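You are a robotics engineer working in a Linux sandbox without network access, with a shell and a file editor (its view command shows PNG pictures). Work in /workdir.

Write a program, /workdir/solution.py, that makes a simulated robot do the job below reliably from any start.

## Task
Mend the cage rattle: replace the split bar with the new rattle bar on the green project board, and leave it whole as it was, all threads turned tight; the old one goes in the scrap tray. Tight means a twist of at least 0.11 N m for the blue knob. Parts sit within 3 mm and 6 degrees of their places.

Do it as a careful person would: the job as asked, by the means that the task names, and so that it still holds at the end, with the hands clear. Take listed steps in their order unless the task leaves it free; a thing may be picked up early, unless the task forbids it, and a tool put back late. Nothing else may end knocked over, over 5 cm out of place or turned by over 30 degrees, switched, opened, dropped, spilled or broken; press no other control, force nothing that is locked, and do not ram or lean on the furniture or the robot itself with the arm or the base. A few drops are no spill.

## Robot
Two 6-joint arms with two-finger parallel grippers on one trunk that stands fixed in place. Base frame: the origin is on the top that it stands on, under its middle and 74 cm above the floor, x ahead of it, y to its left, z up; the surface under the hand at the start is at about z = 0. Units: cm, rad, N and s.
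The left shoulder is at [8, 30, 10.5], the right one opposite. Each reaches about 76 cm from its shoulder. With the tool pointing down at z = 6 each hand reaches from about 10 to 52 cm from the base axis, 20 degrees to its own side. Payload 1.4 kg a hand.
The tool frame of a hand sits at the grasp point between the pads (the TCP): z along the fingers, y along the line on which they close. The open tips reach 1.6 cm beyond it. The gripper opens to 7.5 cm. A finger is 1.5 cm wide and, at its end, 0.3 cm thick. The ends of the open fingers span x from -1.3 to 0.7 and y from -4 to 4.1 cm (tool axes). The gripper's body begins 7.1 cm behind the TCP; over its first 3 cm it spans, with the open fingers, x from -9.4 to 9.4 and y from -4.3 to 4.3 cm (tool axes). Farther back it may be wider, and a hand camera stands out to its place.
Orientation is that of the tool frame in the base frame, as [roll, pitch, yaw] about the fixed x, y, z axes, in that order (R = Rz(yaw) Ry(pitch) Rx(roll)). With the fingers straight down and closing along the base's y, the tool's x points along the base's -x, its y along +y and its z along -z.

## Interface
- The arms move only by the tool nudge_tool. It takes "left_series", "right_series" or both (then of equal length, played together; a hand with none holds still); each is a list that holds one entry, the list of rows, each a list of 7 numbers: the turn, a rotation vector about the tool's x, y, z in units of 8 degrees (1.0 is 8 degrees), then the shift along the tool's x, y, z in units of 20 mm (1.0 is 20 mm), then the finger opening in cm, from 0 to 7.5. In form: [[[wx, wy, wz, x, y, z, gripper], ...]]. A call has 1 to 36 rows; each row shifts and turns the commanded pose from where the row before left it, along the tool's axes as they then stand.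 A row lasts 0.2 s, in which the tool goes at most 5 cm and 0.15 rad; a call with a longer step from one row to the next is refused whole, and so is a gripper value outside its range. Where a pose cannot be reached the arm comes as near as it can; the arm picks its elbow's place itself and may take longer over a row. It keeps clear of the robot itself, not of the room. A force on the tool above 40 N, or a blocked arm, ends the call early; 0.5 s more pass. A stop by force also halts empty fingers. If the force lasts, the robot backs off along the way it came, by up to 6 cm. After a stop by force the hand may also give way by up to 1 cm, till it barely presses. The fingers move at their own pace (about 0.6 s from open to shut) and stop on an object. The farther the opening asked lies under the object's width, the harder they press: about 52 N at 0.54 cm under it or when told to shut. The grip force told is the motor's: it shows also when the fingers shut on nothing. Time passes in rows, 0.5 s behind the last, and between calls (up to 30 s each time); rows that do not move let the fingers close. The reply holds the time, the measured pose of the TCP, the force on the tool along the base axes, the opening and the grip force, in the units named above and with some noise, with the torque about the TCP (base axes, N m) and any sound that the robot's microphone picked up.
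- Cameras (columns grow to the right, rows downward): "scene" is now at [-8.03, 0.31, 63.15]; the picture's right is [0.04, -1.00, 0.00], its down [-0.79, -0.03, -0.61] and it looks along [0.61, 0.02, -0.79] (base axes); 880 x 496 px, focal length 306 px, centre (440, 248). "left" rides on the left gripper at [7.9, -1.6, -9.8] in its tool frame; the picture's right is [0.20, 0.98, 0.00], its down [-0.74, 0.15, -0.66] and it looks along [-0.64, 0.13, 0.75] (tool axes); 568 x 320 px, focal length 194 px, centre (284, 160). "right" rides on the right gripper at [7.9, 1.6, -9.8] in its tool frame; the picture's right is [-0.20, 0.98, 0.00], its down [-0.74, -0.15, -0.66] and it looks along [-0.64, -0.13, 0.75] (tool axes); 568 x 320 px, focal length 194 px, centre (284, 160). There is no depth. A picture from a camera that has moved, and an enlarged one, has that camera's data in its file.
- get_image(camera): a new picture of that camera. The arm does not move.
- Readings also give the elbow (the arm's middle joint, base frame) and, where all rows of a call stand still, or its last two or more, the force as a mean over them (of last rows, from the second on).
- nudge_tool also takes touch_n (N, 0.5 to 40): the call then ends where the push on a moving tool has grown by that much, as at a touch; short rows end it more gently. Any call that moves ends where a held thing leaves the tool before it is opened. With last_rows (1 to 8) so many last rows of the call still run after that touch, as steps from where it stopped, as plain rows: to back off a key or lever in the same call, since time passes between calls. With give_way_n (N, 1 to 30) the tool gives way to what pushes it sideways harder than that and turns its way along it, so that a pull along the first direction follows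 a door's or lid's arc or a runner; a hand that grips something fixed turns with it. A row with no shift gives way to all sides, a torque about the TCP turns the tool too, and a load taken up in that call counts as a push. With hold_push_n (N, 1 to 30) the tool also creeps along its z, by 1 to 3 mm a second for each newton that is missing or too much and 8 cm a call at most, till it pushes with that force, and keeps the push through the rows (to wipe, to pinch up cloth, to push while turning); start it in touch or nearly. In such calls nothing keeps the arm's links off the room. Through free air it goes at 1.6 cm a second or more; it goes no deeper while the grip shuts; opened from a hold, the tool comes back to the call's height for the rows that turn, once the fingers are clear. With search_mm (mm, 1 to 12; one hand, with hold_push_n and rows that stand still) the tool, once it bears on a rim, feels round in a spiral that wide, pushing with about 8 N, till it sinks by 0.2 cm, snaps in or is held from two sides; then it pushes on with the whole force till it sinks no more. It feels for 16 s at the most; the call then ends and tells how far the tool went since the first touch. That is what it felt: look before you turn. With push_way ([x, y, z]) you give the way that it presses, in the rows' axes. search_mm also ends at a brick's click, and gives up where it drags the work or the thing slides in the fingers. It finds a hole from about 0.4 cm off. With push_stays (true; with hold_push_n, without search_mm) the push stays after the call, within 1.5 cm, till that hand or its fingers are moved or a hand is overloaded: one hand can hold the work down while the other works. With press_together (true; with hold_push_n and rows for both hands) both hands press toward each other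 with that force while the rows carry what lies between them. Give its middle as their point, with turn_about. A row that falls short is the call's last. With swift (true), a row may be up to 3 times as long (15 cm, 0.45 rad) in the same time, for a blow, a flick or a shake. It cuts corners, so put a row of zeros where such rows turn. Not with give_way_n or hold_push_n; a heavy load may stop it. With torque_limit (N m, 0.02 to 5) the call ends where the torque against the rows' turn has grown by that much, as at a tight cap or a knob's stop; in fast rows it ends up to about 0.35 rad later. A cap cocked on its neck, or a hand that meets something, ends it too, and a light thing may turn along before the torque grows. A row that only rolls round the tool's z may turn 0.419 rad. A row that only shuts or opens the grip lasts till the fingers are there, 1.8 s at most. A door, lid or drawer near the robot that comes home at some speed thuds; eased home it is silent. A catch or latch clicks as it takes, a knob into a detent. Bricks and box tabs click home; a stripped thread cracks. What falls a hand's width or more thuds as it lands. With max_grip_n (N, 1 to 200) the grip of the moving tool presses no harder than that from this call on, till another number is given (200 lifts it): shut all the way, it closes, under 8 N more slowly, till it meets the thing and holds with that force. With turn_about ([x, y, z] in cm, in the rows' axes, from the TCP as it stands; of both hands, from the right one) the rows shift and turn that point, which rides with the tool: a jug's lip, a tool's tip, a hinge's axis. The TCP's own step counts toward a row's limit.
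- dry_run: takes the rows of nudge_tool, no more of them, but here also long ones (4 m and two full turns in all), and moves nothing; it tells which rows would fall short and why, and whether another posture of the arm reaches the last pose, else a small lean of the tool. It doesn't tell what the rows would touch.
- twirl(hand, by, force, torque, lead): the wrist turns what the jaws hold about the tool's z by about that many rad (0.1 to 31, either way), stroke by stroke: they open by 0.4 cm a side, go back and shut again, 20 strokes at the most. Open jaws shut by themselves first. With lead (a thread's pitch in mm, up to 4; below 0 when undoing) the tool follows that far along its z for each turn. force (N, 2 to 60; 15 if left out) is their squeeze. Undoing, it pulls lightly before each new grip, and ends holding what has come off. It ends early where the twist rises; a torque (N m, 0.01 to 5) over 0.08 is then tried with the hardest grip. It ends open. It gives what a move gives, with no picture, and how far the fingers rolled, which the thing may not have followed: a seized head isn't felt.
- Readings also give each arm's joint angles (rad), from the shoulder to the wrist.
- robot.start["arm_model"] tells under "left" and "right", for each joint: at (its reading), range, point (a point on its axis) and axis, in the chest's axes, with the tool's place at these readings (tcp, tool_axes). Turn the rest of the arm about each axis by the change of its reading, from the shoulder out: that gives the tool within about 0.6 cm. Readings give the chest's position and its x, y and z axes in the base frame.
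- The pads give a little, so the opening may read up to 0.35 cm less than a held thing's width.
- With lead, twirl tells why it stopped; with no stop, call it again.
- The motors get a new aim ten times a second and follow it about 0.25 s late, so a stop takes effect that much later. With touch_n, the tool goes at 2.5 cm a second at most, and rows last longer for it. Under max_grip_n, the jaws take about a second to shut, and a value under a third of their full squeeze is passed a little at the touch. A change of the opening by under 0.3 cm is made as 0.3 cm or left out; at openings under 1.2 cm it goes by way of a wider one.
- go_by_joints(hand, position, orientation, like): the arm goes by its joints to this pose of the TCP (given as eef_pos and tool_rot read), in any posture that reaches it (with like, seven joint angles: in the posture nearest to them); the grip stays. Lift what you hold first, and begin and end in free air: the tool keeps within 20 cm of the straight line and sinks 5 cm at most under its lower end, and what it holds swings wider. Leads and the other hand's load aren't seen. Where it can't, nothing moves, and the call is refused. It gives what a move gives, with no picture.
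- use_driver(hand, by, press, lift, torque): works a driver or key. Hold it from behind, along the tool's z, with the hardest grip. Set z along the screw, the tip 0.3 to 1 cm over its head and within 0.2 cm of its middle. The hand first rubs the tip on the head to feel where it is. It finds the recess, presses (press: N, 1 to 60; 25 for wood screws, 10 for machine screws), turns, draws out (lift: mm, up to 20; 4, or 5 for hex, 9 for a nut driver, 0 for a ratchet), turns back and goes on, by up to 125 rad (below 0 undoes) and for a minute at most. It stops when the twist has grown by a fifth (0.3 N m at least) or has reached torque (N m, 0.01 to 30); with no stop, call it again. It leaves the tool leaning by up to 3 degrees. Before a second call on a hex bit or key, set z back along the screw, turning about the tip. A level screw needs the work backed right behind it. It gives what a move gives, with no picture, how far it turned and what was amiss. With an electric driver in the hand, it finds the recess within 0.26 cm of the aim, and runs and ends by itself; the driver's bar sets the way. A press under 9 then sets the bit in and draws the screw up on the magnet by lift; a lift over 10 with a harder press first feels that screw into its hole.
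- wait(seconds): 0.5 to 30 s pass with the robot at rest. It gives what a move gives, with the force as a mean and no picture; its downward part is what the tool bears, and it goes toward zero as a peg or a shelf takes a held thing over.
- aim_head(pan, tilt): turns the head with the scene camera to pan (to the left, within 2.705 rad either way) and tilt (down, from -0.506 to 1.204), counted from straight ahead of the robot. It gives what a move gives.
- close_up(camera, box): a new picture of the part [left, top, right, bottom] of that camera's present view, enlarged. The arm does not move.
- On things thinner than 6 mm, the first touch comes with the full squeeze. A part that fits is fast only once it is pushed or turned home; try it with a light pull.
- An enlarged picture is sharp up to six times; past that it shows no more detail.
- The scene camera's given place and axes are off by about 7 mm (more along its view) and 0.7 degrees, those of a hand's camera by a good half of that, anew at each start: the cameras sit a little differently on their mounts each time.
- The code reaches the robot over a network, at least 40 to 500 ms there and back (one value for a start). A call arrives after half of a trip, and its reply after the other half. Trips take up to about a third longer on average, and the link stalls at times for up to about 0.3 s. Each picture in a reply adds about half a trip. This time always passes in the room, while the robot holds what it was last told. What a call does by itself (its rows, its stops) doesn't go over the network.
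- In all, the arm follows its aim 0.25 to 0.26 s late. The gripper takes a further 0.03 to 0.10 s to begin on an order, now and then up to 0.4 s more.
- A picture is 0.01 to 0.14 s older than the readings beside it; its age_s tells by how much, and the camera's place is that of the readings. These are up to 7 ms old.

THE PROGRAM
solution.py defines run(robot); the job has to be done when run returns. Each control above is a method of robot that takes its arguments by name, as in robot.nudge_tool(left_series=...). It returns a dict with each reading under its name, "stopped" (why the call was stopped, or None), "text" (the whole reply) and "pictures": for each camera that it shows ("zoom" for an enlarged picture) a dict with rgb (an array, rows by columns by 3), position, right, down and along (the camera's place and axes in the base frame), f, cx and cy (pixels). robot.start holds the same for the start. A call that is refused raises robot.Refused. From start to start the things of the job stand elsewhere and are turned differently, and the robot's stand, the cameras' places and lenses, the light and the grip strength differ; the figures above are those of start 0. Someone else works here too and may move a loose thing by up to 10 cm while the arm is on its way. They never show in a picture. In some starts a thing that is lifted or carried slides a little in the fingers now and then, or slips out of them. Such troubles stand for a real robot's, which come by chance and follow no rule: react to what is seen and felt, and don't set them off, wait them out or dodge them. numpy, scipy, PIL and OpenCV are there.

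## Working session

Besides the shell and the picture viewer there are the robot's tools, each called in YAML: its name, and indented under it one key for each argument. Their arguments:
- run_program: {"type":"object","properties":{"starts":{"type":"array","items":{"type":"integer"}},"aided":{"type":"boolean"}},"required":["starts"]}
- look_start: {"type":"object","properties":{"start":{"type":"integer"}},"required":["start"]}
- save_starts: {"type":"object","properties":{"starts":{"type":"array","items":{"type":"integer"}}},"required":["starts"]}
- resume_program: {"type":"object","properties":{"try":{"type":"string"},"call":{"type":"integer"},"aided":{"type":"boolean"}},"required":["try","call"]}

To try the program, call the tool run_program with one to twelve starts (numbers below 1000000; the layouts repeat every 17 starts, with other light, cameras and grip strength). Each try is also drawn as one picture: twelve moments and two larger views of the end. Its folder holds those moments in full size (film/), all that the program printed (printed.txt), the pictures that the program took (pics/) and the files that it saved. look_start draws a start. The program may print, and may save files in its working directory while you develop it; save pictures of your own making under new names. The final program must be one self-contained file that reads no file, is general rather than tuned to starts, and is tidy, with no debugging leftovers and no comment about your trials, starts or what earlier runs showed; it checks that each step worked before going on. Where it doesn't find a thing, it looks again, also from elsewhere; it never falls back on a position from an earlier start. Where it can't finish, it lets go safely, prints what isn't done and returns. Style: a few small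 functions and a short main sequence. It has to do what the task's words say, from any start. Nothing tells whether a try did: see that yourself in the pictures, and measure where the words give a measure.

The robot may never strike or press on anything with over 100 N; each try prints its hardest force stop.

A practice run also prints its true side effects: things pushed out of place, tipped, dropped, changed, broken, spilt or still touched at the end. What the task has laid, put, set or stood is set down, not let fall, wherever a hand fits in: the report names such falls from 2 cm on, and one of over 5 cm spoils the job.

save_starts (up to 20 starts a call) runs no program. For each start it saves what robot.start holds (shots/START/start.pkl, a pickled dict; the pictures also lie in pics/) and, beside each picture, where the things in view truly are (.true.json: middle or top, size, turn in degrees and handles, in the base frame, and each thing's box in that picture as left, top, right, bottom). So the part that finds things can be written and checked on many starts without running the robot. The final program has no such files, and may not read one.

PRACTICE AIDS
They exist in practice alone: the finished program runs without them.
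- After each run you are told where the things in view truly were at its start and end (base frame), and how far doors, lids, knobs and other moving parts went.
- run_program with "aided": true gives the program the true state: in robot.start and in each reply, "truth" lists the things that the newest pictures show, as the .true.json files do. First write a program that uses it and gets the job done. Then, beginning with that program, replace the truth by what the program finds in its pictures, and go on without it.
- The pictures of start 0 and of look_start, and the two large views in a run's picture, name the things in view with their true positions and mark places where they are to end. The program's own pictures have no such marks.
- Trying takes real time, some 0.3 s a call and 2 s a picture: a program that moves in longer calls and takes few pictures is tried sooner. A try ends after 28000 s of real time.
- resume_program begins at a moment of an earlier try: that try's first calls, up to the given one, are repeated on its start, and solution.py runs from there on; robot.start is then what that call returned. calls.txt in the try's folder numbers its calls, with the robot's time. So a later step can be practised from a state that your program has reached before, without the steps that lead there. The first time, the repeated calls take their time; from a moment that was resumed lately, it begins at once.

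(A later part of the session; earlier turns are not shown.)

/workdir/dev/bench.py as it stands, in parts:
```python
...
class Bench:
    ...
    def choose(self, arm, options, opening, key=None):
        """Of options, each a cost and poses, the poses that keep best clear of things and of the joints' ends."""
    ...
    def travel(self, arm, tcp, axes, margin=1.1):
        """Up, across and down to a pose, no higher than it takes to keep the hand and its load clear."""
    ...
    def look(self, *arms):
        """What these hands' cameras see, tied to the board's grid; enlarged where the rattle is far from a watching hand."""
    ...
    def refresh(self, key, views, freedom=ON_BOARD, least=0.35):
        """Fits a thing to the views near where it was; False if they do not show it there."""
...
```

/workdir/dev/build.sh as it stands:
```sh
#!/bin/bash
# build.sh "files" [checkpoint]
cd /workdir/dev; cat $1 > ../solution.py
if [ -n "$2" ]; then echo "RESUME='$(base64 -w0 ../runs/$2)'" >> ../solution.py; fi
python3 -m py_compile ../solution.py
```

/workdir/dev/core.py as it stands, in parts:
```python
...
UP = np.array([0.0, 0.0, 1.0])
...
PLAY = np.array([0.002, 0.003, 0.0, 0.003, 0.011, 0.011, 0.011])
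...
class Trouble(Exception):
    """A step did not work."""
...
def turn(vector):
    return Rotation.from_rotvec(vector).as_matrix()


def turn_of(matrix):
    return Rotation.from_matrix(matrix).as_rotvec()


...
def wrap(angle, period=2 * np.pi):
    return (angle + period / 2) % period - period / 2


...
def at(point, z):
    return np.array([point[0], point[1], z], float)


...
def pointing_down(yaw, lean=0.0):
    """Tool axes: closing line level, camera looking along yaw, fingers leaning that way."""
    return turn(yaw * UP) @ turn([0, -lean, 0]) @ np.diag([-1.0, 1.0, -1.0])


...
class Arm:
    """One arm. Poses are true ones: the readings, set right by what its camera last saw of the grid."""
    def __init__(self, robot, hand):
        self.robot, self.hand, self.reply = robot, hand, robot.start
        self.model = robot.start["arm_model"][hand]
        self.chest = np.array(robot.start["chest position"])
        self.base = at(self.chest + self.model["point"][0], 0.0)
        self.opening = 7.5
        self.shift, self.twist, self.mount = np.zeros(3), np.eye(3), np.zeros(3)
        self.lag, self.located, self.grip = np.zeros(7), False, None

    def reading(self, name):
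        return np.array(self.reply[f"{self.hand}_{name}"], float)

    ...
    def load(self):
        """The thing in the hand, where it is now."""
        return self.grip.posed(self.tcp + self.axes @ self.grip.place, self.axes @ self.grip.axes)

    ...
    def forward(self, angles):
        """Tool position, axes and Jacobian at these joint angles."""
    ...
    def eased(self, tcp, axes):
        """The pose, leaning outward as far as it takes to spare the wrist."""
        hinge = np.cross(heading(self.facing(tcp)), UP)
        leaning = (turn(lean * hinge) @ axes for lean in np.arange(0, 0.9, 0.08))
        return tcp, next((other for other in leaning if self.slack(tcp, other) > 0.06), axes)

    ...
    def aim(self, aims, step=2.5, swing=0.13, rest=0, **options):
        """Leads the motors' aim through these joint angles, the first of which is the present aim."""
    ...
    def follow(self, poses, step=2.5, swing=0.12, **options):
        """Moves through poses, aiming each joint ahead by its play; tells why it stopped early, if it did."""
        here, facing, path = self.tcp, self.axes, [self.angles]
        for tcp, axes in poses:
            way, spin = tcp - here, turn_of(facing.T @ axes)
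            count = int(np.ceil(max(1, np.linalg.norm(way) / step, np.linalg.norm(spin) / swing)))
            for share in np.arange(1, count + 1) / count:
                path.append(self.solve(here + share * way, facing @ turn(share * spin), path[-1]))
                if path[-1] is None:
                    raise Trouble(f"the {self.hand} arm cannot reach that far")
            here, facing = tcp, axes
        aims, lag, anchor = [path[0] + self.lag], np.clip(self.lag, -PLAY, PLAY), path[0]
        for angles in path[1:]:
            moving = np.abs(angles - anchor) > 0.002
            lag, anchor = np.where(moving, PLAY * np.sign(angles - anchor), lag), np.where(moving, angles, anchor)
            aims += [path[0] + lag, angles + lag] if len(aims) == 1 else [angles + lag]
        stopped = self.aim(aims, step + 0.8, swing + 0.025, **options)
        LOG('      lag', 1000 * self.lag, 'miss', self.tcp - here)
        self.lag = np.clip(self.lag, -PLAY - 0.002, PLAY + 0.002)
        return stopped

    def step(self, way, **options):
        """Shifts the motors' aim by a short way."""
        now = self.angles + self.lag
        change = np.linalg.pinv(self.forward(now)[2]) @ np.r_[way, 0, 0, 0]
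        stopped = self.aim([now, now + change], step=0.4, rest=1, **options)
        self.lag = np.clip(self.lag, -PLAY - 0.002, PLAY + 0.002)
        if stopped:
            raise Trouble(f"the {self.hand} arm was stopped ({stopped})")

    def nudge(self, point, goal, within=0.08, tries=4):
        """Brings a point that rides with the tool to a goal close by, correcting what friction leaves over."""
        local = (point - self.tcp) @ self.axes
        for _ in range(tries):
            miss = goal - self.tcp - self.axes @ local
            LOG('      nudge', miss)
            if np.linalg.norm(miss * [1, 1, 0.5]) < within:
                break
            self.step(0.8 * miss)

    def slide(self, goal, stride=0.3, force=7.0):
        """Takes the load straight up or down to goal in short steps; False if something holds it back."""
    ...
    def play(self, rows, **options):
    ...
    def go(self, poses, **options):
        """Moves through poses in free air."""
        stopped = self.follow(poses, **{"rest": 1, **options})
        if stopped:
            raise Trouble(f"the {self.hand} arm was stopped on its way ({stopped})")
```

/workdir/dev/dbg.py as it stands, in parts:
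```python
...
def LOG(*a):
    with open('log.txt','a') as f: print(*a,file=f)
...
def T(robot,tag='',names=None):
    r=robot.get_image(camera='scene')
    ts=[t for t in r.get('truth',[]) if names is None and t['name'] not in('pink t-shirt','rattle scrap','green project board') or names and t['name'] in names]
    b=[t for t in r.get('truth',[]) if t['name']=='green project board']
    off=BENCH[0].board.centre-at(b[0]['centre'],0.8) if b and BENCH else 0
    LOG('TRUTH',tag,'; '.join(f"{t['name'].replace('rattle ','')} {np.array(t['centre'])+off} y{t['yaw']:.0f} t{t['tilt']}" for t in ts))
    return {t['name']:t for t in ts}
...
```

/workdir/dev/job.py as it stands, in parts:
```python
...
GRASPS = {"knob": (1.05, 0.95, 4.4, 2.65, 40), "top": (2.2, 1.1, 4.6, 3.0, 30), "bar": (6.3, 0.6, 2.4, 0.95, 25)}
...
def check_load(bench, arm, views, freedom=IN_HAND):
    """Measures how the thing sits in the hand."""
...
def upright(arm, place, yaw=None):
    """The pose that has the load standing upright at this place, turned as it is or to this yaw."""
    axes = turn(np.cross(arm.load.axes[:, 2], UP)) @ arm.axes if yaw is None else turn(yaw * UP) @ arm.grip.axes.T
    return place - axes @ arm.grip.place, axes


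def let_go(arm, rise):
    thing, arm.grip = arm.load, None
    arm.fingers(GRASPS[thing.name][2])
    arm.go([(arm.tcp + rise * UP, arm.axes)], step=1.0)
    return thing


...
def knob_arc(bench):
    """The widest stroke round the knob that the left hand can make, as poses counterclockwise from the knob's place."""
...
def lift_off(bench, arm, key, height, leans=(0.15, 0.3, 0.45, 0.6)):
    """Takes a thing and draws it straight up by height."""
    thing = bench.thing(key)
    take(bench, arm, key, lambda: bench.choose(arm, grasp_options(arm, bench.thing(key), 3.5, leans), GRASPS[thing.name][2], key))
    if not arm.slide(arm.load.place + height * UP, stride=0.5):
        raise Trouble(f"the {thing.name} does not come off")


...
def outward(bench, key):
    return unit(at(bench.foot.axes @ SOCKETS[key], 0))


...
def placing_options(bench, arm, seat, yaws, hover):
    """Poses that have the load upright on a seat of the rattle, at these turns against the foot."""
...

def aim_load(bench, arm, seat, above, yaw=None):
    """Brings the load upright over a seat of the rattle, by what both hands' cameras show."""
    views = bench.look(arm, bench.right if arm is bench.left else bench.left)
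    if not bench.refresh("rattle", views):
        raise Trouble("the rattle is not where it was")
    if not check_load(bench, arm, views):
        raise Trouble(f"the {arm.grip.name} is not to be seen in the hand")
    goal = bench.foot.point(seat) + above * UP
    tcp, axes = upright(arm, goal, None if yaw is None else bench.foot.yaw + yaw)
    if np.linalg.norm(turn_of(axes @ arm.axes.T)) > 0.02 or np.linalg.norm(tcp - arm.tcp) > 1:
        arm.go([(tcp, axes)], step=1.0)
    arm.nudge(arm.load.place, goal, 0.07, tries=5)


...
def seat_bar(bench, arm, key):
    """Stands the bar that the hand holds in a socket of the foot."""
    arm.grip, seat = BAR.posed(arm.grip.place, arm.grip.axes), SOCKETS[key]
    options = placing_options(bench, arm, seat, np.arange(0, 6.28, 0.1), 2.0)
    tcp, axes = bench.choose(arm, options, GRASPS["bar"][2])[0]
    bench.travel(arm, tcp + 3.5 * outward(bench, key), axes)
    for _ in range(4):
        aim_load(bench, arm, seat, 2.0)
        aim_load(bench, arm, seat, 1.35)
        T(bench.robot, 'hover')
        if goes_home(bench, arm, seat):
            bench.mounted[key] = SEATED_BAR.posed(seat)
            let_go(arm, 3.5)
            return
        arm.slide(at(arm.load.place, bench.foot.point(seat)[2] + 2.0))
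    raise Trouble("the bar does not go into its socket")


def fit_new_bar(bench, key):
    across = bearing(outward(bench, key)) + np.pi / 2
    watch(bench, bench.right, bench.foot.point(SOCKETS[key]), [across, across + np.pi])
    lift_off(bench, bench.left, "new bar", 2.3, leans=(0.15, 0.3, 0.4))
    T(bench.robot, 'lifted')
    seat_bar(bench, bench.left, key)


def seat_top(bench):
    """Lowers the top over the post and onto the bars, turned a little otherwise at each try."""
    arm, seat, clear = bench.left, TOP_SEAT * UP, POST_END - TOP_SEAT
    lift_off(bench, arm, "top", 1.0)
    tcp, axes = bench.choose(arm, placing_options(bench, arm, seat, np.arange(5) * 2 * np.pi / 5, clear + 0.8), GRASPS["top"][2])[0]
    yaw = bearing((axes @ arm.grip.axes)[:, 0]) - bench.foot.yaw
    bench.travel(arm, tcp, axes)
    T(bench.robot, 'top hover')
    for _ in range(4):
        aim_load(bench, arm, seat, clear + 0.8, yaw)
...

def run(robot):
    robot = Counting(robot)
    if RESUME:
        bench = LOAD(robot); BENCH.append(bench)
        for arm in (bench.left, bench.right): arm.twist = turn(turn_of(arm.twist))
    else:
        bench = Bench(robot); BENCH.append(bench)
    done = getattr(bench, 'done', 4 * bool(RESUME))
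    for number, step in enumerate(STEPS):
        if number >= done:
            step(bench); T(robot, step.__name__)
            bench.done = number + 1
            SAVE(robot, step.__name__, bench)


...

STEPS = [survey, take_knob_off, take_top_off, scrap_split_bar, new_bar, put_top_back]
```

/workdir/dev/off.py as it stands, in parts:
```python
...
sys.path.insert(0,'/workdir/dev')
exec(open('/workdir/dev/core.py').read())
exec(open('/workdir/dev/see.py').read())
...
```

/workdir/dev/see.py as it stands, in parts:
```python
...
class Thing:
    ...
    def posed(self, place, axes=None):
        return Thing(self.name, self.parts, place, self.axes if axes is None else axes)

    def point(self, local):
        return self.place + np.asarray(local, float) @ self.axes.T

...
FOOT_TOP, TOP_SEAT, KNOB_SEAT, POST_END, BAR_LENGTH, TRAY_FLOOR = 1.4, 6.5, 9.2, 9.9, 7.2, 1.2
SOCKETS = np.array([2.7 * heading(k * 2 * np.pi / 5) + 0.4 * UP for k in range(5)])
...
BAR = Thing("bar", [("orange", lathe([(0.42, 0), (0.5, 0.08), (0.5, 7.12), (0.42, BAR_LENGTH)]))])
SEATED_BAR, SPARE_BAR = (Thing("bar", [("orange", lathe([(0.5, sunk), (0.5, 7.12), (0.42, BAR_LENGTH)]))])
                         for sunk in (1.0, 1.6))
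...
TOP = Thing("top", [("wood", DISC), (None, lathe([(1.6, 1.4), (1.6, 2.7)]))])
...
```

resume_program:
  try: "032_start2"
  call: 351

```text
start 2: the program ran to its end; ended at 798 s after 239 calls; force stops 0; side effects: rattle foot is still touched; rattle top is still touched; picture: runs/034_start2/film.png
truly, at the start (base frame, cm): red rattle ring middle [38.5, 2.0, 3.0], turned 90.0 degrees; rattle bar middle [39.3, 4.6, 4.8], turned 90.0 degrees; rattle bar middle [36.3, 3.6, 4.8], turned 90.0 degrees; rattle bar middle [36.3, 0.4, 4.8], turned 90.0 degrees; rattle bar middle [38.5, 15.0, 4.4], turned 90.0 degrees; rattle top middle [38.5, 2.0, 8.7], turned 90.0 degrees; blue knob middle [38.5, 2.0, 11.1], turned 90.0 degrees; rattle scrap top [38.5, -12.5, 1.2], turned 90.0 degrees; scrap tray middle [38.5, -12.5, 1.9], turned 90.0 degrees; pink t-shirt middle [23.9, 50.7, 3.2], its own corners (two of the hem, then the upper outer ends) [[34.1, 53.4, 0.2], [25.2, 54.9, 0.1], [16.6, 57.9, 0.3], [27.7, 41.4, 0.1]], the middle of its top edge [14.3, 47.3, 0.9], 23% lying open; rattle foot middle [38.5, 2.0, 5.7], turned 90.0 degrees; green project board middle [38.5, 2.0, 1.2], turned 90.0 degrees
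truly, at the end (base frame, cm): red rattle ring middle [38.8, 2.5, 2.9], turned 97.0 degrees; yellow rattle ring middle [38.8, 2.5, 4.4], turned 97.0 degrees; rattle bar middle [39.3, 5.1, 4.7], turned 96.0 degrees; rattle bar middle [36.5, 3.8, 4.7], turned 96.0 degrees; rattle bar middle [36.8, 0.7, 4.7], turned 96.0 degrees; rattle bar middle [40.0, 0.1, 4.7], turned 96.0 degrees; rattle bar middle [41.5, 2.8, 4.7], turned 107.0 degrees; rattle top middle [38.7, 2.3, 15.2], turned 98.0 degrees; blue knob middle [28.6, 20.1, 1.8], turned 64.0 degrees; split bar middle [38.5, -12.6, 1.6], turned 120.0 degrees; rattle scrap top [38.7, -12.3, 1.1], turned 90.0 degrees; rattle foot middle [38.8, 2.5, 5.6], turned 97.0 degrees; green project board middle [38.7, 2.2, 1.2], turned 90.0 degrees; scrap tray middle [38.7, -12.3, 1.8], turned 90.0 degrees
```

```bash
cd /workdir; grep RES runs/034_start2/log.txt | sed -E 's/  */ /g' | cut -c1-250
```

```text
RES plain [0, 2, 4, 2, 3, 2, 4, 6, 6, 4, 6, 1] [0.11 0.26 0.29 0.33 0.11 0.11 0.16 0.12 0.14 0.21 0.06] [ 2. 3. 0. 3. 11. 11. 11.] [-0.23 0.32]
RES slide -1 [0.07 0.14 0. 0.03 0.02 0.1 0.05 0.06]
RES slide 1 [0.06 0.36 0.26 0.07 0.06 0.02 0.04 0.04]
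RES slide -1 [0.04 0.22 0.27 0.08 0.02 0.07 0.09 0.05]
RES slide 1 [0.05 0.17 0.25 0.06 0.02 0.05 0.03 0.01]
RES play [0, 2, 3, 2, 1, 6, 6, 3, 6, 5, 0, 3] [0.33 0.1 0.23 0.04 0.17 0.08 0.23 0.09 0.26 0.1 ] [ 0.6 3.76 0. 4.14 10.98 6.55 6.39] [-0.73 -0.49]
RES slide -1 [0.09 0.16 0.08 0.02 0.02 0.03 0.01 0.02 0.02 0.05]
RES slide 1 [0.05 0.08 0.03 0.09 0.07 0.07 0.04 0.06 0.03 0.09]
RES slide -1 [0.09 0.02 0.06 0.11 0.01 0.06 0.04 0.05 0.07]
RES slide 1 [0.07 0.08 0.06 0.04 0.19 0.03 0.1 0.07 0.08 0.02]
RES wrist [0, 6, 2, 6, 6, 5, 2, 6, 6, 3, 3, 6] [0.28 0.15 0.12 0.22 0.12 0.19 0.16 0.2 0.13 0.16 0.21] [ 2. 3.59 0. 1.61 9.24 6.6 11. ] [-1.51 -0.28]
RES slide -1 [0.08 0.13 0.08 0.06 0.05 0.04 0.04 0.02 0.04]
RES slide 1 [0.04 0.04 0.04 0.04 0.08 0.04 0.06 0.04 0.05]
RES slide -1 [0.05 0.06 0.05 0.05 0.09 0.31 0.22 0.07 0.15 0.17]
RES slide 1 [0.17 0.05 0.11 0.01 0.04 0.05 0.07 0.03 0.01]
```

```bash
cd /workdir; python3 - <<'EOF'
s=open('dev/core.py').read()
i=s.index('    def step(self, way');j=s.index('    def nudge(')
s=s[:i]+'''    def step(self, way, spin=(0, 0, 0), **options):
        """Shifts the tool by a short way, taking up the play of the joints that turn back, and learns that play."""
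        angles = self.angles
        change = np.linalg.pinv(self.forward(angles)[2]) @ np.r_[way, spin]
        sense = np.sign(change) * (np.abs(change) > 0.001)
        lag = np.where(sense, self.backlash * sense, self.lag)
        back = np.abs(lag - self.lag) > self.backlash
        stopped = self.aim([angles + self.lag, angles + change + lag], step=0.6, rest=1, **options)
        if stopped:
            raise Trouble(f"the {self.hand} arm was stopped ({stopped})")
        moved = self.angles - angles
        if np.linalg.norm(self.reading("contact_force")[2]) < 4:
            self.backlash = np.clip(self.backlash + 0.2 * back * sense * (change - moved), 0.3 * PLAY, 2 * PLAY)
        self.lag = np.where(np.abs(moved) > 0.0015, self.backlash * np.sign(moved), np.clip(self.lag, -self.backlash, self.backlash))

'''+s[j:]
s=s.replace("self.lag, self.located, self.grip = np.zeros(7), False, None","self.lag, self.backlash, self.located, self.grip = np.zeros(7), PLAY, False, None")
s=s.replace("np.clip(self.lag, -PLAY, PLAY), path[0]","np.clip(self.lag, -self.backlash, self.backlash), path[0]")
s=s.replace("np.where(moving, PLAY * np.sign(angles - anchor), lag)","np.where(moving, self.backlash * np.sign(angles - anchor), lag)")
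s=s.replace("self.lag = np.clip(self.lag, -PLAY - 0.002, PLAY + 0.002)","self.lag = np.clip(self.lag, -self.backlash, self.backlash)")
s=s.replace("self.step(0.8 * miss)","self.step(0.85 * miss)")
open('dev/core.py','w').write(s)

s=open('dev/job.py').read()
i=s.index('def aim_load(');j=s.index('def fit_new_bar(')
s=s[:i]+'''def sight_load(bench, arm):
    """Measures the rattle and the load with both hands' cameras."""
    views = bench.look(arm, bench.right if arm is bench.left else bench.left)
    if not bench.refresh("rattle", views):
        raise Trouble("the rattle is not where it was")
    if not check_load(bench, arm, views):
        raise Trouble(f"the {arm.grip.name} is not to be seen in the hand")


def aim_load(bench, arm, seat, height, yaw=None):
    """Brings the load down to stand upright that high over a seat of the rattle, at this turn against the foot."""
    sight_load(bench, arm)
    for _ in range(3):
        arm.go([upright(arm, bench.foot.point(seat) + (height + 1.0) * UP, None if yaw is None else bench.foot.yaw + yaw)], step=1.0)
        arm.slide(bench.foot.point(seat) + (height + 0.4) * UP, stride=0.25)
        sight_load(bench, arm)
        if arm.load.tilt < 0.03 and (yaw is None or abs(wrap(arm.load.yaw - bench.foot.yaw - yaw)) < 0.03):
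            break
    arm.slide(bench.foot.point(seat) + height * UP, stride=0.2)
    arm.nudge(arm.load.place, at(bench.foot.point(seat), arm.load.place[2]), 0.08, tries=5)


def goes_down(bench, arm, seat, height=0.0):
    """Lowers the load till it bears on something; True if it has then come down to that height over its seat."""
    arm.slide(bench.foot.point(seat) + (height - 0.15) * UP, stride=0.25, force=6)
    sight_load(bench, arm)
    LOG('HOME', arm.load.place - bench.foot.point(seat)); T(bench.robot, 'home')
    return np.linalg.norm(arm.load.place - bench.foot.point(seat) - height * UP) < 0.4


def seat_bar(bench, arm, key):
    """Stands the bar that the hand holds in a socket of the foot."""
    arm.grip, seat = BAR.posed(arm.grip.place, arm.grip.axes), SOCKETS[key]
    options = placing_options(bench, arm, seat, np.arange(0, 6.28, 0.1), 2.3)
    tcp, axes = bench.choose(arm, options, GRASPS["bar"][2])[0]
    bench.travel(arm, tcp + 3.5 * outward(bench, key), axes)
    for _ in range(4):
        aim_load(bench, arm, seat, 1.2)
        T(bench.robot, 'hover')
        if goes_down(bench, arm, seat):
            bench.mounted[key] = SEATED_BAR.posed(seat)
            let_go(arm, 3.5)
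            return
        arm.slide(at(arm.load.place, bench.foot.point(seat)[2] + 1.6))
    raise Trouble("the bar does not go into its socket")


'''+s[j:]
i=s.index('    for _ in range(4):\n        aim_load(bench, arm, seat, clear + 0.8');j=s.index('def run(robot)')
s=s[:i]+'''    for _ in range(4):
        aim_load(bench, arm, seat, clear + 0.2, yaw)
        T(bench.robot, 'over post', ('rattle top', 'rattle foot'))
        if arm.slide(bench.foot.point(seat) + 2.3 * UP, force=6):
            break
        arm.slide(at(arm.load.place, bench.foot.point(seat)[2] + clear + 0.6))
    else:
        raise Trouble("the top does not go over the post")
    for change in np.radians([0, 7, -7, 14, -14, 21, -21, 28, -28, 35]):
        aim_load(bench, arm, seat, 1.3, yaw + change)
        T(bench.robot, 'over bars')
        if goes_down(bench, arm, seat):
            bench.mounted["top"] = TOP.posed(seat)
            let_go(arm, 3.5)
            return
        arm.slide(at(arm.load.place, bench.foot.point(seat)[2] + 1.6))
    raise Trouble("the top does not go down on the bars")


def knob_over_post(bench):
    arm, seat = bench.left, KNOB_SEAT * UP
    lean = np.arccos(-knob_arc(bench)[0][1][2, 2])
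    lift_off(bench, arm, "knob", 1.0, leans=(lean, lean))
    arc = knob_arc(bench)[::-1]
    bench.travel(arm, bench.foot.point(seat) + arc[0][0] + 2.0 * UP, arc[0][1])
    aim_load(bench, arm, seat, 0.95)


'''+s[j:]
s=s.replace("new_bar, put_top_back]","new_bar, put_top_back, knob_over_post]")
s=s.replace("        for arm in (bench.left, bench.right): arm.twist = turn(turn_of(arm.twist))","        for arm in (bench.left, bench.right): arm.__dict__.setdefault('backlash', PLAY)")
open('dev/job.py','w').write(s)
EOF
cat > dev/t21.py <<'EOF'

def expt(bench):
    arm,seat=bench.left,KNOB_SEAT*UP
    N=('blue knob','rattle top','rattle foot')
    goes_down(bench,arm,seat,0.5)
    T(bench.robot,'down',N)
    for k in range(10):
        spin=-0.2*UP
        miss=bench.foot.point(seat)-arm.load.place
        arm.step(np.cross(spin,arm.tcp-arm.load.place)+0.7*at(miss,0),spin)
        LOG('KNOB',arm.load.place-bench.foot.point(seat),np.degrees(arm.load.axes[:2,2]))
        T(bench.robot,'turn',N)
    sight_load(bench,arm)
    arm.slide(arm.load.place+0.45*UP,stride=0.25,force=5)
    T(bench.robot,'pull',N)
STEPS.append(expt)
EOF
dev/build.sh "core.py see.py bench.py dbg.py job.py t21.py" 032_start2/ck_put_top_back.pkl
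```

```text
(no output)
```

resume_program:
  try: "032_start2"
  call: 377
  aided: true

```text
start 2: the program ran to its end; ended at 616 s after 63 calls; force stops 0; side effects: rattle foot is still touched; rattle knob is still touched; picture: runs/035_start2/film.png
truly, at the start (base frame, cm): red rattle ring middle [38.5, 2.0, 3.0], turned 90.0 degrees; rattle bar middle [39.3, 4.6, 4.8], turned 90.0 degrees; rattle bar middle [36.3, 3.6, 4.8], turned 90.0 degrees; rattle bar middle [36.3, 0.4, 4.8], turned 90.0 degrees; rattle bar middle [38.5, 15.0, 4.4], turned 90.0 degrees; rattle top middle [38.5, 2.0, 8.7], turned 90.0 degrees; blue knob middle [38.5, 2.0, 11.1], turned 90.0 degrees; rattle scrap top [38.5, -12.5, 1.2], turned 90.0 degrees; scrap tray middle [38.5, -12.5, 1.9], turned 90.0 degrees; pink t-shirt middle [23.9, 50.7, 3.2], its own corners (two of the hem, then the upper outer ends) [[34.1, 53.4, 0.2], [25.2, 54.9, 0.1], [16.6, 57.9, 0.3], [27.7, 41.4, 0.1]], the middle of its top edge [14.3, 47.3, 0.9], 23% lying open; rattle foot middle [38.5, 2.0, 5.7], turned 90.0 degrees; green project board middle [38.5, 2.0, 1.2], turned 90.0 degrees
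truly, at the end (base frame, cm): red rattle ring middle [38.8, 2.4, 2.9], turned 95.0 degrees; yellow rattle ring middle [38.8, 2.3, 4.4], turned 95.0 degrees; rattle bar middle [39.4, 5.0, 4.8], turned 95.0 degrees; rattle bar middle [36.5, 3.7, 4.7], turned 94.0 degrees; rattle bar middle [36.8, 0.6, 4.7], turned 94.0 degrees; rattle bar middle [39.9, -0.1, 4.7], turned 94.0 degrees; rattle bar middle [41.5, 2.6, 4.7], turned 105.0 degrees; rattle top middle [38.8, 2.2, 8.6], turned 96.0 degrees; blue knob middle [38.8, 2.2, 11.6], turned -5.0 degrees; split bar middle [38.4, -12.7, 1.6], turned 120.0 degrees; rattle scrap top [38.7, -12.4, 1.1], turned 90.0 degrees; rattle foot middle [38.8, 2.3, 5.7], turned 95.0 degrees; green project board middle [38.7, 2.1, 1.1], turned 90.0 degrees; scrap tray middle [38.7, -12.4, 1.8], turned 90.0 degrees
```

```bash
cd /workdir; cat > dev/tail.sh <<'EOF'
#!/bin/bash
# tail.sh run from-pattern [width]
sed -n "/$2/,\$p" /workdir/runs/$1/log.txt | grep -v -E "^      lag|register|^      (slide|nudge)" | sed -E 's/  */ /g; s/np.float64//g; s/array//g; s/(red|yellow) ring [^;]*; //g; s/(scrap tray|split bar) [^;]*(; )?//g' | cut -c1-${3:-260}
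EOF
chmod +x dev/tail.sh; dev/tail.sh 035_start2 "travel left.*1[34]\.[0-9]*\]"
```

```text
travel left [36.92 2.95 14.44] [26.65 20.3 6.26] 13.3
l t 560.3 p [26.57 20.28 6.37] yaw -25 z [ 0.27 -0.12] F [-0.4 0. 1.7] M [ 0.01 0.07 -0.01] w 4.29 0.0 
 refresh knob [26.9 20.17 0.8 ] d [-0. -0.01 0. ] yaw -133.9 tilt 0.0 share 1.00
l t 562.4 p [26.6 20.34 3.98] yaw -24 z [ 0.27 -0.12] F [-1. 1. 0.9] M [-0.01 0.06 -0.05] w 4.29 0.1 
 refresh knob [26.89 20.19 0.8 ] d [-0. 0.01 0. ] yaw -133.9 tilt 0.0 share 0.92
l t 564.3 p [26.66 20.18 2.71] yaw -25 z [ 0.27 -0.12] F [-0.3 0.2 1.4] M [0.05 0.02 0.04] w 4.29 0.1 
 refresh knob [26.9 20.18 0.8 ] d [ 0. -0. 0.] yaw -133.9 tilt 0.0 share 0.91
l t 565.9 p [26.39 20.43 2.63] yaw -25 z [ 0.26 -0.11] F [-0.7 -0.5 -1. ] M [ 0.06 -0.06 0.07] w 4.29 0.2 
l t 567.0 p [26.68 20.18 2.78] yaw -25 z [ 0.26 -0.12] F [-2.5 2.1 -0.9] M [ 0.01 -0.08 0.03] w 4.29 0.0 
l t 568.1 p [26.68 20.45 2.76] yaw -26 z [ 0.26 -0.12] F [ 2.1 -2.9 0. ] M [ 0. -0.03 0.07] w 4.29 0.1 
l t 569.2 p [26.66 20.39 2.74] yaw -26 z [ 0.26 -0.11] F [-2.1 1.5 -0.8] M [-0.05 0.01 -0.04] w 4.29 0.0 
l t 570.6 p [26.67 20.4 2.74] yaw -26 z [ 0.26 -0.11] F [-1.9 1.6 0.2] M [-0.07 -0.01 -0.04] w 2.69 36.4 {'max_grip_n': 40} 
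l t 571.7 p [26.73 20.35 3.19] yaw -26 z [ 0.26 -0.11] F [ 0. -0.5 -2.8] M [-0.07 -0.02 -0.03] w 2.69 37.0 
l t 572.8 p [26.71 20.43 3.68] yaw -26 z [ 0.26 -0.11] F [ 0.2 1. -0.9] M [-0.04 -0.02 -0.05] w 2.69 36.7 
choose left knob (0.6, 0.24, -0.84) [(([37.07, 2.79, 11.96]), -102, (0.3)), (([36.92, 2.78, 11.96]), -72, (0.3)), (([36.8 , 2.7 , 11.96]), -42, (0.3)), (([36.74, 2.57, 11.96]), -11, (0.3)), (([36.75, 2.43, 11.96]), 19, (0.3))]
travel left [26.71 20.43 3.68] [36.75 2.43 13.96] 14.2
l t 577.3 p [36.84 2.16 14.24] yaw 18 z [0.3 0.08] F [-3.5 5.1 -2.4] M [-0.01 0. -0.06] w 2.69 36.0 
 refresh rattle [37.04 2.5 0.8 ] d [ 0.02 -0.01 0. ] yaw 150.4 tilt 0.0 share 0.81
 load knob [36.99 2.08 12.22] d [-0.08 0.15 0.12] axis [-3.27 0.98] share 0.81
l t 579.4 p [36.81 2.29 13.86] yaw 18 z [0.25 0.09] F [-4.1 3.2 -3.3] M [-0.01 -0.04 0.05] w 2.69 36.6 
l t 580.5 p [36.83 2.35 13.55] yaw 18 z [0.25 0.09] F [-2.1 3. -2.4] M [0.07 0.02 0.06] w 2.69 36.2 
l t 581.6 p [36.88 2.32 13.34] yaw 18 z [0.25 0.09] F [ 2.9 -2. 0.9] M [0.05 0.01 0. ] w 2.69 36.7 
l t 582.7 p [36.87 2.35 13.04] yaw 18 z [0.24 0.09] F [ 4.8 -4.9 2. ] M [0.03 0. 0.05] w 2.69 36.6 
l t 583.8 p [36.71 2.43 13.31] yaw 18 z [0.24 0.09] F [-1.1 -0.1 -2.9] M [ 0. -0.02 0.03] w 2.69 36.3 
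l t 585.1 p [36.81 2.4 12.83] yaw 18 z [0.24 0.1 ] F [ 2.3 -1.7 1.7] M [0.07 0.01 0.02] w 2.69 36.7 
l t 586.3 p [36.86 2.43 13.22] yaw 18 z [0.24 0.09] F [-3.2 2.3 -2.6] M [-0.02 -0.08 0.03] w 2.69 36.7 
 refresh rattle [37.04 2.51 0.8 ] d [0. 0. 0.] yaw 150.4 tilt 0.0 share 0.78
 load knob [37.03 2.46 11.33] d [ 0.03 -0.02 -0.03] axis [0.89 0.04] share 0.74
l t 588.2 p [36.7 2.29 13.03] yaw 17 z [0.24 0.09] F [ 4.1 -3.9 2.2] M [0.06 0.04 0.06] w 2.69 36.2 
l t 589.3 p [36.82 2.29 12.75] yaw 17 z [0.25 0.09] F [ 4.7 -4.1 1.2] M [ 0.03 -0.01 0.03] w 2.69 36.6 
l t 590.4 p [36.84 2.39 12.77] yaw 17 z [0.25 0.09] F [ 4.4 -5.1 2.5] M [0.03 0.01 0.03] w 2.69 36.8 
TRUTH knob_over_post bar [37.54 5.23 4.7 ] y96 t0; bar [34.64 3.83 4.7 ] y96 t0; bar [35.04 0.73 4.7 ] y95 t0; bar [38.14 0.13 4.7 ] y95 t0; bar [39.64 2.83 4.7 ] y106 t0; top [37.04 2.53 8.6 ] y97 t0; blue knob [37.14 2.53 11.8 ] y108 t1; foot [37.04 2.53 5.6
CHECKPOINT knob_over_post 406
l t 591.7 p [36.74 2.38 12.57] yaw 17 z [0.24 0.09] F [ 4.6 -3.5 3.1] M [ 0. -0.02 0.02] w 2.69 36.7 
l t 592.9 p [36.72 2.41 12.48] yaw 17 z [0.25 0.09] F [ 4. -3.3 5.8] M [0.09 0.09 0.05] w 2.69 36.4 
l t 594.0 p [36.76 2.43 12.43] yaw 17 z [0.25 0.09] F [ 2.5 -3.1 8. ] M [0.11 0.05 0.06] w 2.69 36.2 
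l t 595.0 p [36.78 2.46 12.39] yaw 17 z [0.25 0.08] F [ 2.7 -4.2 10.1] M [0.19 0.02 0.02] w 2.69 35.8 
 refresh rattle [37.05 2.51 0.8 ] d [0.01 0. 0. ] yaw 150.3 tilt 0.0 share 0.78
 load knob [37.03 2.54 10.58] d [ 0.02 0.02 -0.04] axis [0.64 0.83] share 0.79
HOME [-0.01 0.03 0.58]
TRUTH home bar [37.54 5.23 4.7 ] y96 t0; bar [34.64 3.93 4.7 ] y96 t0; bar [35.04 0.73 4.7 ] y95 t0; bar [38.14 0.13 4.7 ] y95 t0; bar [39.74 2.83 4.7 ] y106 t0; top [37.04 2.53 8.6 ] y97 t0; blue knob [37.04 2.53 11.6 ] y108 t0; foot [37.04 2.53 5.6 ] y96 t0;
TRUTH down top [37.04 2.53 8.6 ] y97 t0; blue knob [37.04 2.53 11.6 ] y108 t0; foot [37.04 2.53 5.6 ] y96 t0
l t 597.9 p [36.74 2.52 12.46] yaw 6 z [0.25 0.04] F [ 0.1 -0.9 10.1] M [-0.07 -0.02 0.04] w 2.69 36.7 
KNOB [-0.04 0.07 0.57] [1.58 0.43]
TRUTH turn top [37.04 2.53 8.6 ] y97 t0; blue knob [37.04 2.53 11.6 ] y97 t0; foot [37.04 2.53 5.6 ] y96 t0
l t 599.5 p [36.73 2.64 12.38] yaw -5 z [ 0.24 -0. ] F [ 0. -1.6 13.6] M [0.1 0. 0.07] w 2.69 36.5 
KNOB [-0.05 0.15 0.49] [ 2.12 -0.47]
TRUTH turn top [37.04 2.53 8.6 ] y97 t0; blue knob [37.04 2.53 11.6 ] y85 t0; foot [37.04 2.53 5.6 ] y96 t0
l t 601.1 p [36.75 2.67 12.34] yaw -17 z [ 0.22 -0.04] F [-5.6 4.2 9.8] M [-0.11 -0.04 0.08] w 2.69 36.2 
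KNOB [-0.07 0.15 0.44] [ 3.07 -1.65]
TRUTH turn top [37.04 2.53 8.6 ] y97 t0; blue knob [37.04 2.53 11.6 ] y74 t0; foot [37.04 2.53 5.6 ] y96 t0
l t 602.7 p [36.71 2.61 12.31] yaw -28 z [ 0.19 -0.08] F [-5.2 4.8 11.4] M [-0.05 -0.02 0.06] w 2.71 36.8 
KNOB [-0.14 0.06 0.41] [ 3.3 -2.56]
TRUTH turn top [37.04 2.53 8.6 ] y97 t0; blue knob [37.04 2.53 11.6 ] y63 t0; foot [37.04 2.53 5.6 ] y96 t0
l t 604.3 p [36.77 2.71 12.31] yaw -39 z [ 0.16 -0.1 ] F [-6.4 5.2 10.4] M [-0.09 -0.08 0.07] w 2.71 36.8 
KNOB [-0.12 0.15 0.41] [ 3.59 -3.89]
TRUTH turn top [37.04 2.53 8.6 ] y97 t0; blue knob [37.04 2.53 11.6 ] y51 t0; foot [37.04 2.53 5.6 ] y96 t0
l t 605.9 p [36.84 2.76 12.3 ] yaw -51 z [ 0.12 -0.12] F [-5.3 5.2 9.1] M [-0.06 -0.05 0.02] w 2.71 36.8 
KNOB [-0.09 0.18 0.39] [ 3.77 -5.01]
TRUTH turn top [37.04 2.53 8.6 ] y96 t0; blue knob [37.04 2.53 11.6 ] y40 t0; foot [37.04 2.53 5.6 ] y96 t0
l t 607.5 p [36.89 2.78 12.27] yaw -62 z [ 0.09 -0.13] F [-5.4 5.1 9.4] M [-0.08 0.02 0.06] w 2.71 36.7 
KNOB [-0.06 0.2 0.36] [ 2.82 -6.17]
TRUTH turn top [37.04 2.53 8.6 ] y96 t0; blue knob [37.04 2.53 11.6 ] y28 t0; foot [37.04 2.53 5.6 ] y96 t0
l t 609.0 p [36.96 2.75 12.26] yaw -73 z [ 0.05 -0.13] F [-6.2 5.8 7.9] M [ 0.02 -0.14 0.06] w 2.69 36.5 
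KNOB [-0.04 0.18 0.35] [ 2.65 -7.42]
TRUTH turn top [37.14 2.53 8.6 ] y96 t0; blue knob [37.14 2.53 11.6 ] y17 t0; foot [37.04 2.53 5.6 ] y96 t0
l t 610.6 p [37.03 2.75 12.23] yaw -84 z [ 0.01 -0.14] F [-6.6 5.4 9.3] M [ 0.04 -0.06 0.04] w 2.69 36.6 
KNOB [0. 0.18 0.32] [ 1.53 -8.11]
TRUTH turn top [37.14 2.53 8.6 ] y96 t0; blue knob [37.14 2.53 11.6 ] y6 t0; foot [37.14 2.53 5.6 ] y96 t0
l t 612.2 p [37.14 2.71 12.22] yaw -96 z [-0.02 -0.12] F [-6.4 6.6 6.8] M [ 0.01 -0.18 0.05] w 2.69 36.1 
KNOB [0.08 0.17 0.31] [ 0.52 -9.05]
TRUTH turn top [37.14 2.43 8.6 ] y96 t0; blue knob [37.14 2.43 11.6 ] y-5 t0; foot [37.14 2.53 5.6 ] y96 t0
 refresh rattle [37.13 2.51 0.8 ] d [ 0.09 -0. 0. ] yaw 149.5 tilt 0.0 share 0.77
 load knob [37.21 2.6 10.65] d [-0.11 0.07 0.17] axis [-0.6 -6.62] share 0.78
l t 614.4 p [37.35 2.56 12.43] yaw -96 z [-0.02 -0.12] F [-5.4 6.4 3.7] M [ 0.06 -0.14 -0.04] w 2.69 36.4 
l t 615.5 p [37.38 2.45 12.51] yaw -96 z [-0.02 -0.12] F [-6.9 7.3 0.9] M [ 0.11 -0.11 -0.04] w 2.69 36.3 
TRUTH pull top [37.14 2.43 8.6 ] y96 t1; blue knob [37.14 2.33 11.6 ] y-5 t1; foot [37.14 2.43 5.7 ] y95 t1
TRUTH expt bar [37.74 5.13 4.8 ] y95 t1; bar [34.84 3.83 4.7 ] y94 t1; bar [35.14 0.73 4.7 ] y94 t1; bar [38.24 0.03 4.7 ] y94 t1; bar [39.84 2.73 4.7 ] y105 t1; top [37.14 2.43 8.6 ] y96 t1; blue knob [37.14 2.33 11.6 ] y-5 t1; foot [37.14 2.43 5.7 ] y95 t1; 
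CHECKPOINT expt 440
```

```bash
cd /workdir; cat > dev/t22.py <<'EOF'

def run(robot):
    global TRACE
    TRACE=lambda *a:None
    data=[];rng=np.random.default_rng(0)
    arm=Arm(robot,'left')
    def tau():
        return arm.forward(arm.angles)[2].T@np.r_[arm.reading('contact_force'),100*arm.reading('moment')]/100
    for k,(p,yaw) in enumerate((([28,28,6],-0.4),([44,22,14],-0.9),([38,26,9],0.3))):
        arm.go([(at(arm.tcp,14),arm.eased(at(arm.tcp,14),arm.axes)[1]),(np.array(p,float),pointing_down(yaw,0.3))])
        for n in range(45):
            way=rng.normal(0,0.13,3)+0.2*(np.array(p)-arm.tcp)
            q,t=arm.angles,tau();J=arm.forward(q)[2]
            change=np.linalg.pinv(J)@np.r_[way,0,0,0]+rng.normal(0,1,7)*PLAY*0.7
            arm.aim([q,q+change],step=0.8,rest=2)
            data.append((k,q,t,change,arm.angles-q,tau(),J))
    pickle.dump(data,open('d.pkl','wb'))
EOF
dev/build.sh "core.py see.py bench.py dbg.py t22.py"
```

```text
(no output)
```

run_program:
  starts: [2,4,7]
  aided: true

```text
start 2: the program ran to its end; ended at 184 s after 138 calls; force stops 0; side effects: none; picture: runs/036_start2/film.png
truly, at the start (base frame, cm): red rattle ring middle [38.5, 2.0, 3.0], turned 90.0 degrees; rattle bar middle [39.3, 4.6, 4.8], turned 90.0 degrees; rattle bar middle [36.3, 3.6, 4.8], turned 90.0 degrees; rattle bar middle [36.3, 0.4, 4.8], turned 90.0 degrees; rattle bar middle [38.5, 15.0, 4.4], turned 90.0 degrees; rattle top middle [38.5, 2.0, 8.7], turned 90.0 degrees; blue knob middle [38.5, 2.0, 11.1], turned 90.0 degrees; rattle scrap top [38.5, -12.5, 1.2], turned 90.0 degrees; scrap tray middle [38.5, -12.5, 1.9], turned 90.0 degrees; pink t-shirt middle [23.9, 50.7, 3.2], its own corners (two of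 the hem, then the upper outer ends) [[34.1, 53.4, 0.2], [25.2, 54.9, 0.1], [16.6, 57.9, 0.3], [27.7, 41.4, 0.1]], the middle of its top edge [14.3, 47.3, 0.9], 23% lying open; rattle foot middle [38.5, 2.0, 5.7], turned 90.0 degrees; green project board middle [38.5, 2.0, 1.2], turned 90.0 degrees
truly, at the end (base frame, cm): red rattle ring middle [38.5, 2.0, 3.0], turned 90.0 degrees; rattle bar middle [39.3, 4.6, 4.8], turned 90.0 degrees; rattle bar middle [36.3, 3.6, 4.8], turned 90.0 degrees; rattle bar middle [36.3, 0.4, 4.8], turned 90.0 degrees; rattle bar middle [38.5, 15.0, 4.4], turned 90.0 degrees; rattle top middle [38.5, 2.0, 8.7], turned 90.0 degrees; blue knob middle [38.5, 2.0, 11.1], turned 90.0 degrees; rattle scrap top [38.5, -12.5, 1.2], turned 90.0 degrees; scrap tray middle [38.5, -12.5, 1.9], turned 90.0 degrees; rattle foot middle [38.5, 2.0, 5.7], turned 90.0 degrees; green project board middle [38.5, 2.0, 1.2], turned 90.0 degrees; pink t-shirt middle [23.9, 50.7, 3.2], its own corners (two of the hem, then the upper outer ends) [[34.1, 53.4, 0.2], [25.2, 54.9, 0.1], [16.6, 57.9, 0.3], [27.7, 41.4, 0.1]], the middle of its top edge [14.3, 47.3, 0.9], 23% lying open

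start 4: the program ran to its end; ended at 167 s after 138 calls; force stops 0; side effects: none; picture: runs/036_start4/film.png
truly, at the start (base frame, cm): rattle bar middle [31.3, -1.4, 4.8], turned 90.0 degrees; rattle bar middle [31.3, -4.6, 4.8], turned 90.0 degrees; rattle bar middle [33.5, 10.0, 4.4], turned 90.0 degrees; rattle top middle [33.5, -3.0, 8.7], turned 90.0 degrees; blue knob middle [33.5, -3.0, 11.1], turned 90.0 degrees; rattle scrap top [33.5, -17.5, 1.2], turned 90.0 degrees; scrap tray middle [33.5, -17.5, 1.9], turned 90.0 degrees; pink t-shirt middle [18.9, 45.7, 3.2], its own corners (two of the hem, then the upper outer ends) [[29.1, 48.4, 0.2], [20.2, 49.9, 0.1], [11.6, 52.9, 0.3], [22.7, 36.4, 0.1]], the middle of its top edge [9.3, 42.3, 0.9], 23% lying open; rattle foot middle [33.5, -3.0, 5.7], turned 90.0 degrees; green project board middle [33.5, -3.0, 1.2], turned 90.0 degrees
truly, at the end (base frame, cm): rattle bar middle [31.3, -1.4, 4.8], turned 90.0 degrees; rattle bar middle [31.3, -4.6, 4.8], turned 90.0 degrees; rattle bar middle [33.5, 10.0, 4.4], turned 90.0 degrees; rattle top middle [33.5, -3.0, 8.7], turned 90.0 degrees; blue knob middle [33.5, -3.0, 11.1], turned 90.0 degrees; rattle scrap top [33.5, -17.5, 1.2], turned 90.0 degrees; scrap tray middle [33.5, -17.5, 1.9], turned 90.0 degrees; pink t-shirt middle [18.9, 45.7, 3.2], its own corners (two of the hem, then the upper outer ends) [[29.1, 48.4, 0.2], [20.2, 49.9, 0.1], [11.6, 52.9, 0.3], [22.7, 36.4, 0.1]], the middle of its top edge [9.3, 42.3, 0.9], 23% lying open; rattle foot middle [33.5, -3.0, 5.7], turned 90.0 degrees; green project board middle [33.5, -3.0, 1.2], turned 90.0 degrees

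start 7: the program ran to its end; ended at 175 s after 138 calls; force stops 0; side effects: none; picture: runs/036_start7/film.png
truly, at the start (base frame, cm): rattle bar middle [39.3, 4.6, 4.8], turned 90.0 degrees; rattle bar middle [36.3, 3.6, 4.8], turned 90.0 degrees; rattle bar middle [36.3, 0.4, 4.8], turned 90.0 degrees; rattle bar middle [38.5, 15.0, 4.4], turned 90.0 degrees; rattle top middle [38.5, 2.0, 8.7], turned 90.0 degrees; blue knob middle [38.5, 2.0, 11.1], turned 90.0 degrees; split bar middle [41.2, 2.0, 4.8], turned 90.0 degrees; rattle scrap top [38.5, -12.5, 1.2], turned 90.0 degrees; scrap tray middle [38.5, -12.5, 1.9], turned 90.0 degrees; pink t-shirt middle [23.9, 50.7, 3.2], its own corners (two of the hem, then the upper outer ends) [[34.1, 53.4, 0.2], [25.2, 54.9, 0.1], [16.6, 57.9, 0.3], [27.7, 41.4, 0.1]], the middle of its top edge [14.3, 47.3, 0.9], 23% lying open; rattle foot middle [38.5, 2.0, 5.7], turned 90.0 degrees; green project board middle [38.5, 2.0, 1.2], turned 90.0 degrees
truly, at the end (base frame, cm): rattle bar middle [39.3, 4.6, 4.8], turned 90.0 degrees; rattle bar middle [36.3, 3.6, 4.8], turned 90.0 degrees; rattle bar middle [36.3, 0.4, 4.8], turned 90.0 degrees; rattle bar middle [38.5, 15.0, 4.4], turned 90.0 degrees; rattle top middle [38.5, 2.0, 8.7], turned 90.0 degrees; blue knob middle [38.5, 2.0, 11.1], turned 90.0 degrees; split bar middle [41.2, 2.0, 4.8], turned 90.0 degrees; rattle scrap top [38.5, -12.5, 1.2], turned 90.0 degrees; scrap tray middle [38.5, -12.5, 1.9], turned 90.0 degrees; rattle foot middle [38.5, 2.0, 5.7], turned 90.0 degrees; green project board middle [38.5, 2.0, 1.2], turned 90.0 degrees; pink t-shirt middle [23.9, 50.7, 3.2], its own corners (two of the hem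, then the upper outer ends) [[34.1, 53.4, 0.2], [25.2, 54.9, 0.1], [16.6, 57.9, 0.3], [27.7, 41.4, 0.1]], the middle of its top edge [14.3, 47.3, 0.9], 23% lying open
```

```bash
cd /workdir; cat > /tmp/t.py <<'EOF'
import pickle,numpy as np
from scipy.optimize import least_squares
np.set_printoptions(precision=2,suppress=True,linewidth=200)
for s in (2,4,7):
    D=pickle.load(open(f'/workdir/runs/036_start{s}/d.pkl','rb'))
    k,q,t0,c,m,t1,J=(np.array(x) for x in zip(*D))
    print('start',s)
    for j in (0,1,3,4,5,6):
        dl=(c-m)[:,j];dt=-(t1-t0)[:,j]
        K=(dt@dt)/(dt@dl); K2=(dt@dl)/(dl@dl)
        line=f' j{j} K {K:.0f}/{K2:.0f} res {1000*np.std(dl-dt/K):.1f} |'
        for kk in range(3):
            a=(k==kk)&(m[:,j]>0.002);b=(k==kk)&(m[:,j]<-0.002)
            line+=f' +{-t1[a,j].mean():.2f}({t1[a,j].std():.2f}) {-t1[b,j].mean():.2f}({t1[b,j].std():.2f}) n{a.sum()+b.sum()};'
        print(line)
EOF
python3 /tmp/t.py 2>/dev/null
```

```text
start 2
 j0 K -1339/-11 res 2.4 | +0.12(0.11) -0.08(0.13) n38; +0.01(0.24) -0.14(0.27) n27; +0.09(0.19) -0.20(0.22) n29;
 j1 K -1067/-19 res 3.6 | +-0.19(0.26) 0.16(0.20) n30; +-0.37(0.42) 0.25(0.41) n27; +-0.21(0.25) 0.20(0.21) n29;
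 j3 K 6015/13 res 4.6 | +0.47(0.59) -1.06(0.23) n29; +1.20(0.51) -1.36(0.33) n30; +0.76(0.76) -0.82(0.68) n32;
 j4 K -2496/-7 res 6.7 | +-0.16(0.57) -0.16(0.41) n27; +-0.73(0.67) 0.09(0.96) n22; +-0.43(0.62) 0.25(0.49) n26;
 j5 K 275/3 res 5.4 | +-0.05(0.10) -0.00(0.12) n24; +0.08(0.09) -0.03(0.12) n16; +-0.02(0.09) -0.07(0.10) n19;
 j6 K 56/5 res 5.7 | +0.03(0.03) -0.04(0.04) n23; +0.02(0.11) -0.06(0.12) n17; +0.04(0.07) -0.05(0.08) n19;
start 4
 j0 K 1844/7 res 2.5 | +0.04(0.19) -0.13(0.16) n32; +0.21(0.17) -0.11(0.21) n29; +0.10(0.19) -0.05(0.22) n31;
 j1 K -2373/-6 res 3.8 | +-0.20(0.27) -0.02(0.26) n32; +-0.27(0.46) 0.30(0.18) n27; +-0.26(0.31) 0.15(0.26) n23;
 j3 K -67904/-1 res 4.8 | +0.46(0.54) -1.02(0.34) n28; +1.04(0.39) -0.89(0.92) n42; +0.84(0.47) -0.63(0.62) n28;
 j4 K 5860/3 res 6.4 | +-0.27(0.38) -0.07(0.41) n21; +-0.72(0.70) 0.48(0.84) n27; +-0.14(0.51) 0.23(0.37) n26;
 j5 K 175/5 res 5.3 | +0.11(0.06) 0.05(0.13) n24; +0.04(0.09) -0.05(0.12) n16; +-0.01(0.09) -0.03(0.08) n29;
 j6 K 72/3 res 6.4 | +0.03(0.07) -0.06(0.05) n20; +0.12(0.07) -0.14(0.07) n14; +0.04(0.05) -0.04(0.05) n24;
start 7
 j0 K 825/13 res 2.6 | +0.15(0.16) -0.10(0.15) n36; +0.14(0.20) -0.09(0.22) n25; +0.10(0.17) -0.07(0.15) n32;
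 j1 K -4363/-5 res 3.8 | +-0.11(0.32) 0.14(0.19) n34; +-0.37(0.30) 0.46(0.29) n27; +-0.30(0.23) 0.20(0.21) n25;
 j3 K -4178/-18 res 4.9 | +0.81(0.45) -0.77(0.57) n30; +1.15(0.59) -1.15(0.52) n37; +1.01(0.44) -0.81(0.63) n30;
 j4 K -71206/-0 res 6.3 | +-0.04(0.55) 0.16(0.45) n28; +-0.81(0.54) 0.15(0.80) n29; +-0.32(0.53) 0.37(0.60) n28;
 j5 K -2587/-0 res 5.7 | +-0.06(0.09) 0.04(0.11) n25; +0.03(0.07) -0.08(0.10) n16; +-0.00(0.10) -0.14(0.09) n21;
 j6 K 61/5 res 6.0 | +0.08(0.04) -0.07(0.06) n24; +0.11(0.08) -0.07(0.10) n13; +0.05(0.08) -0.05(0.05) n28;
```

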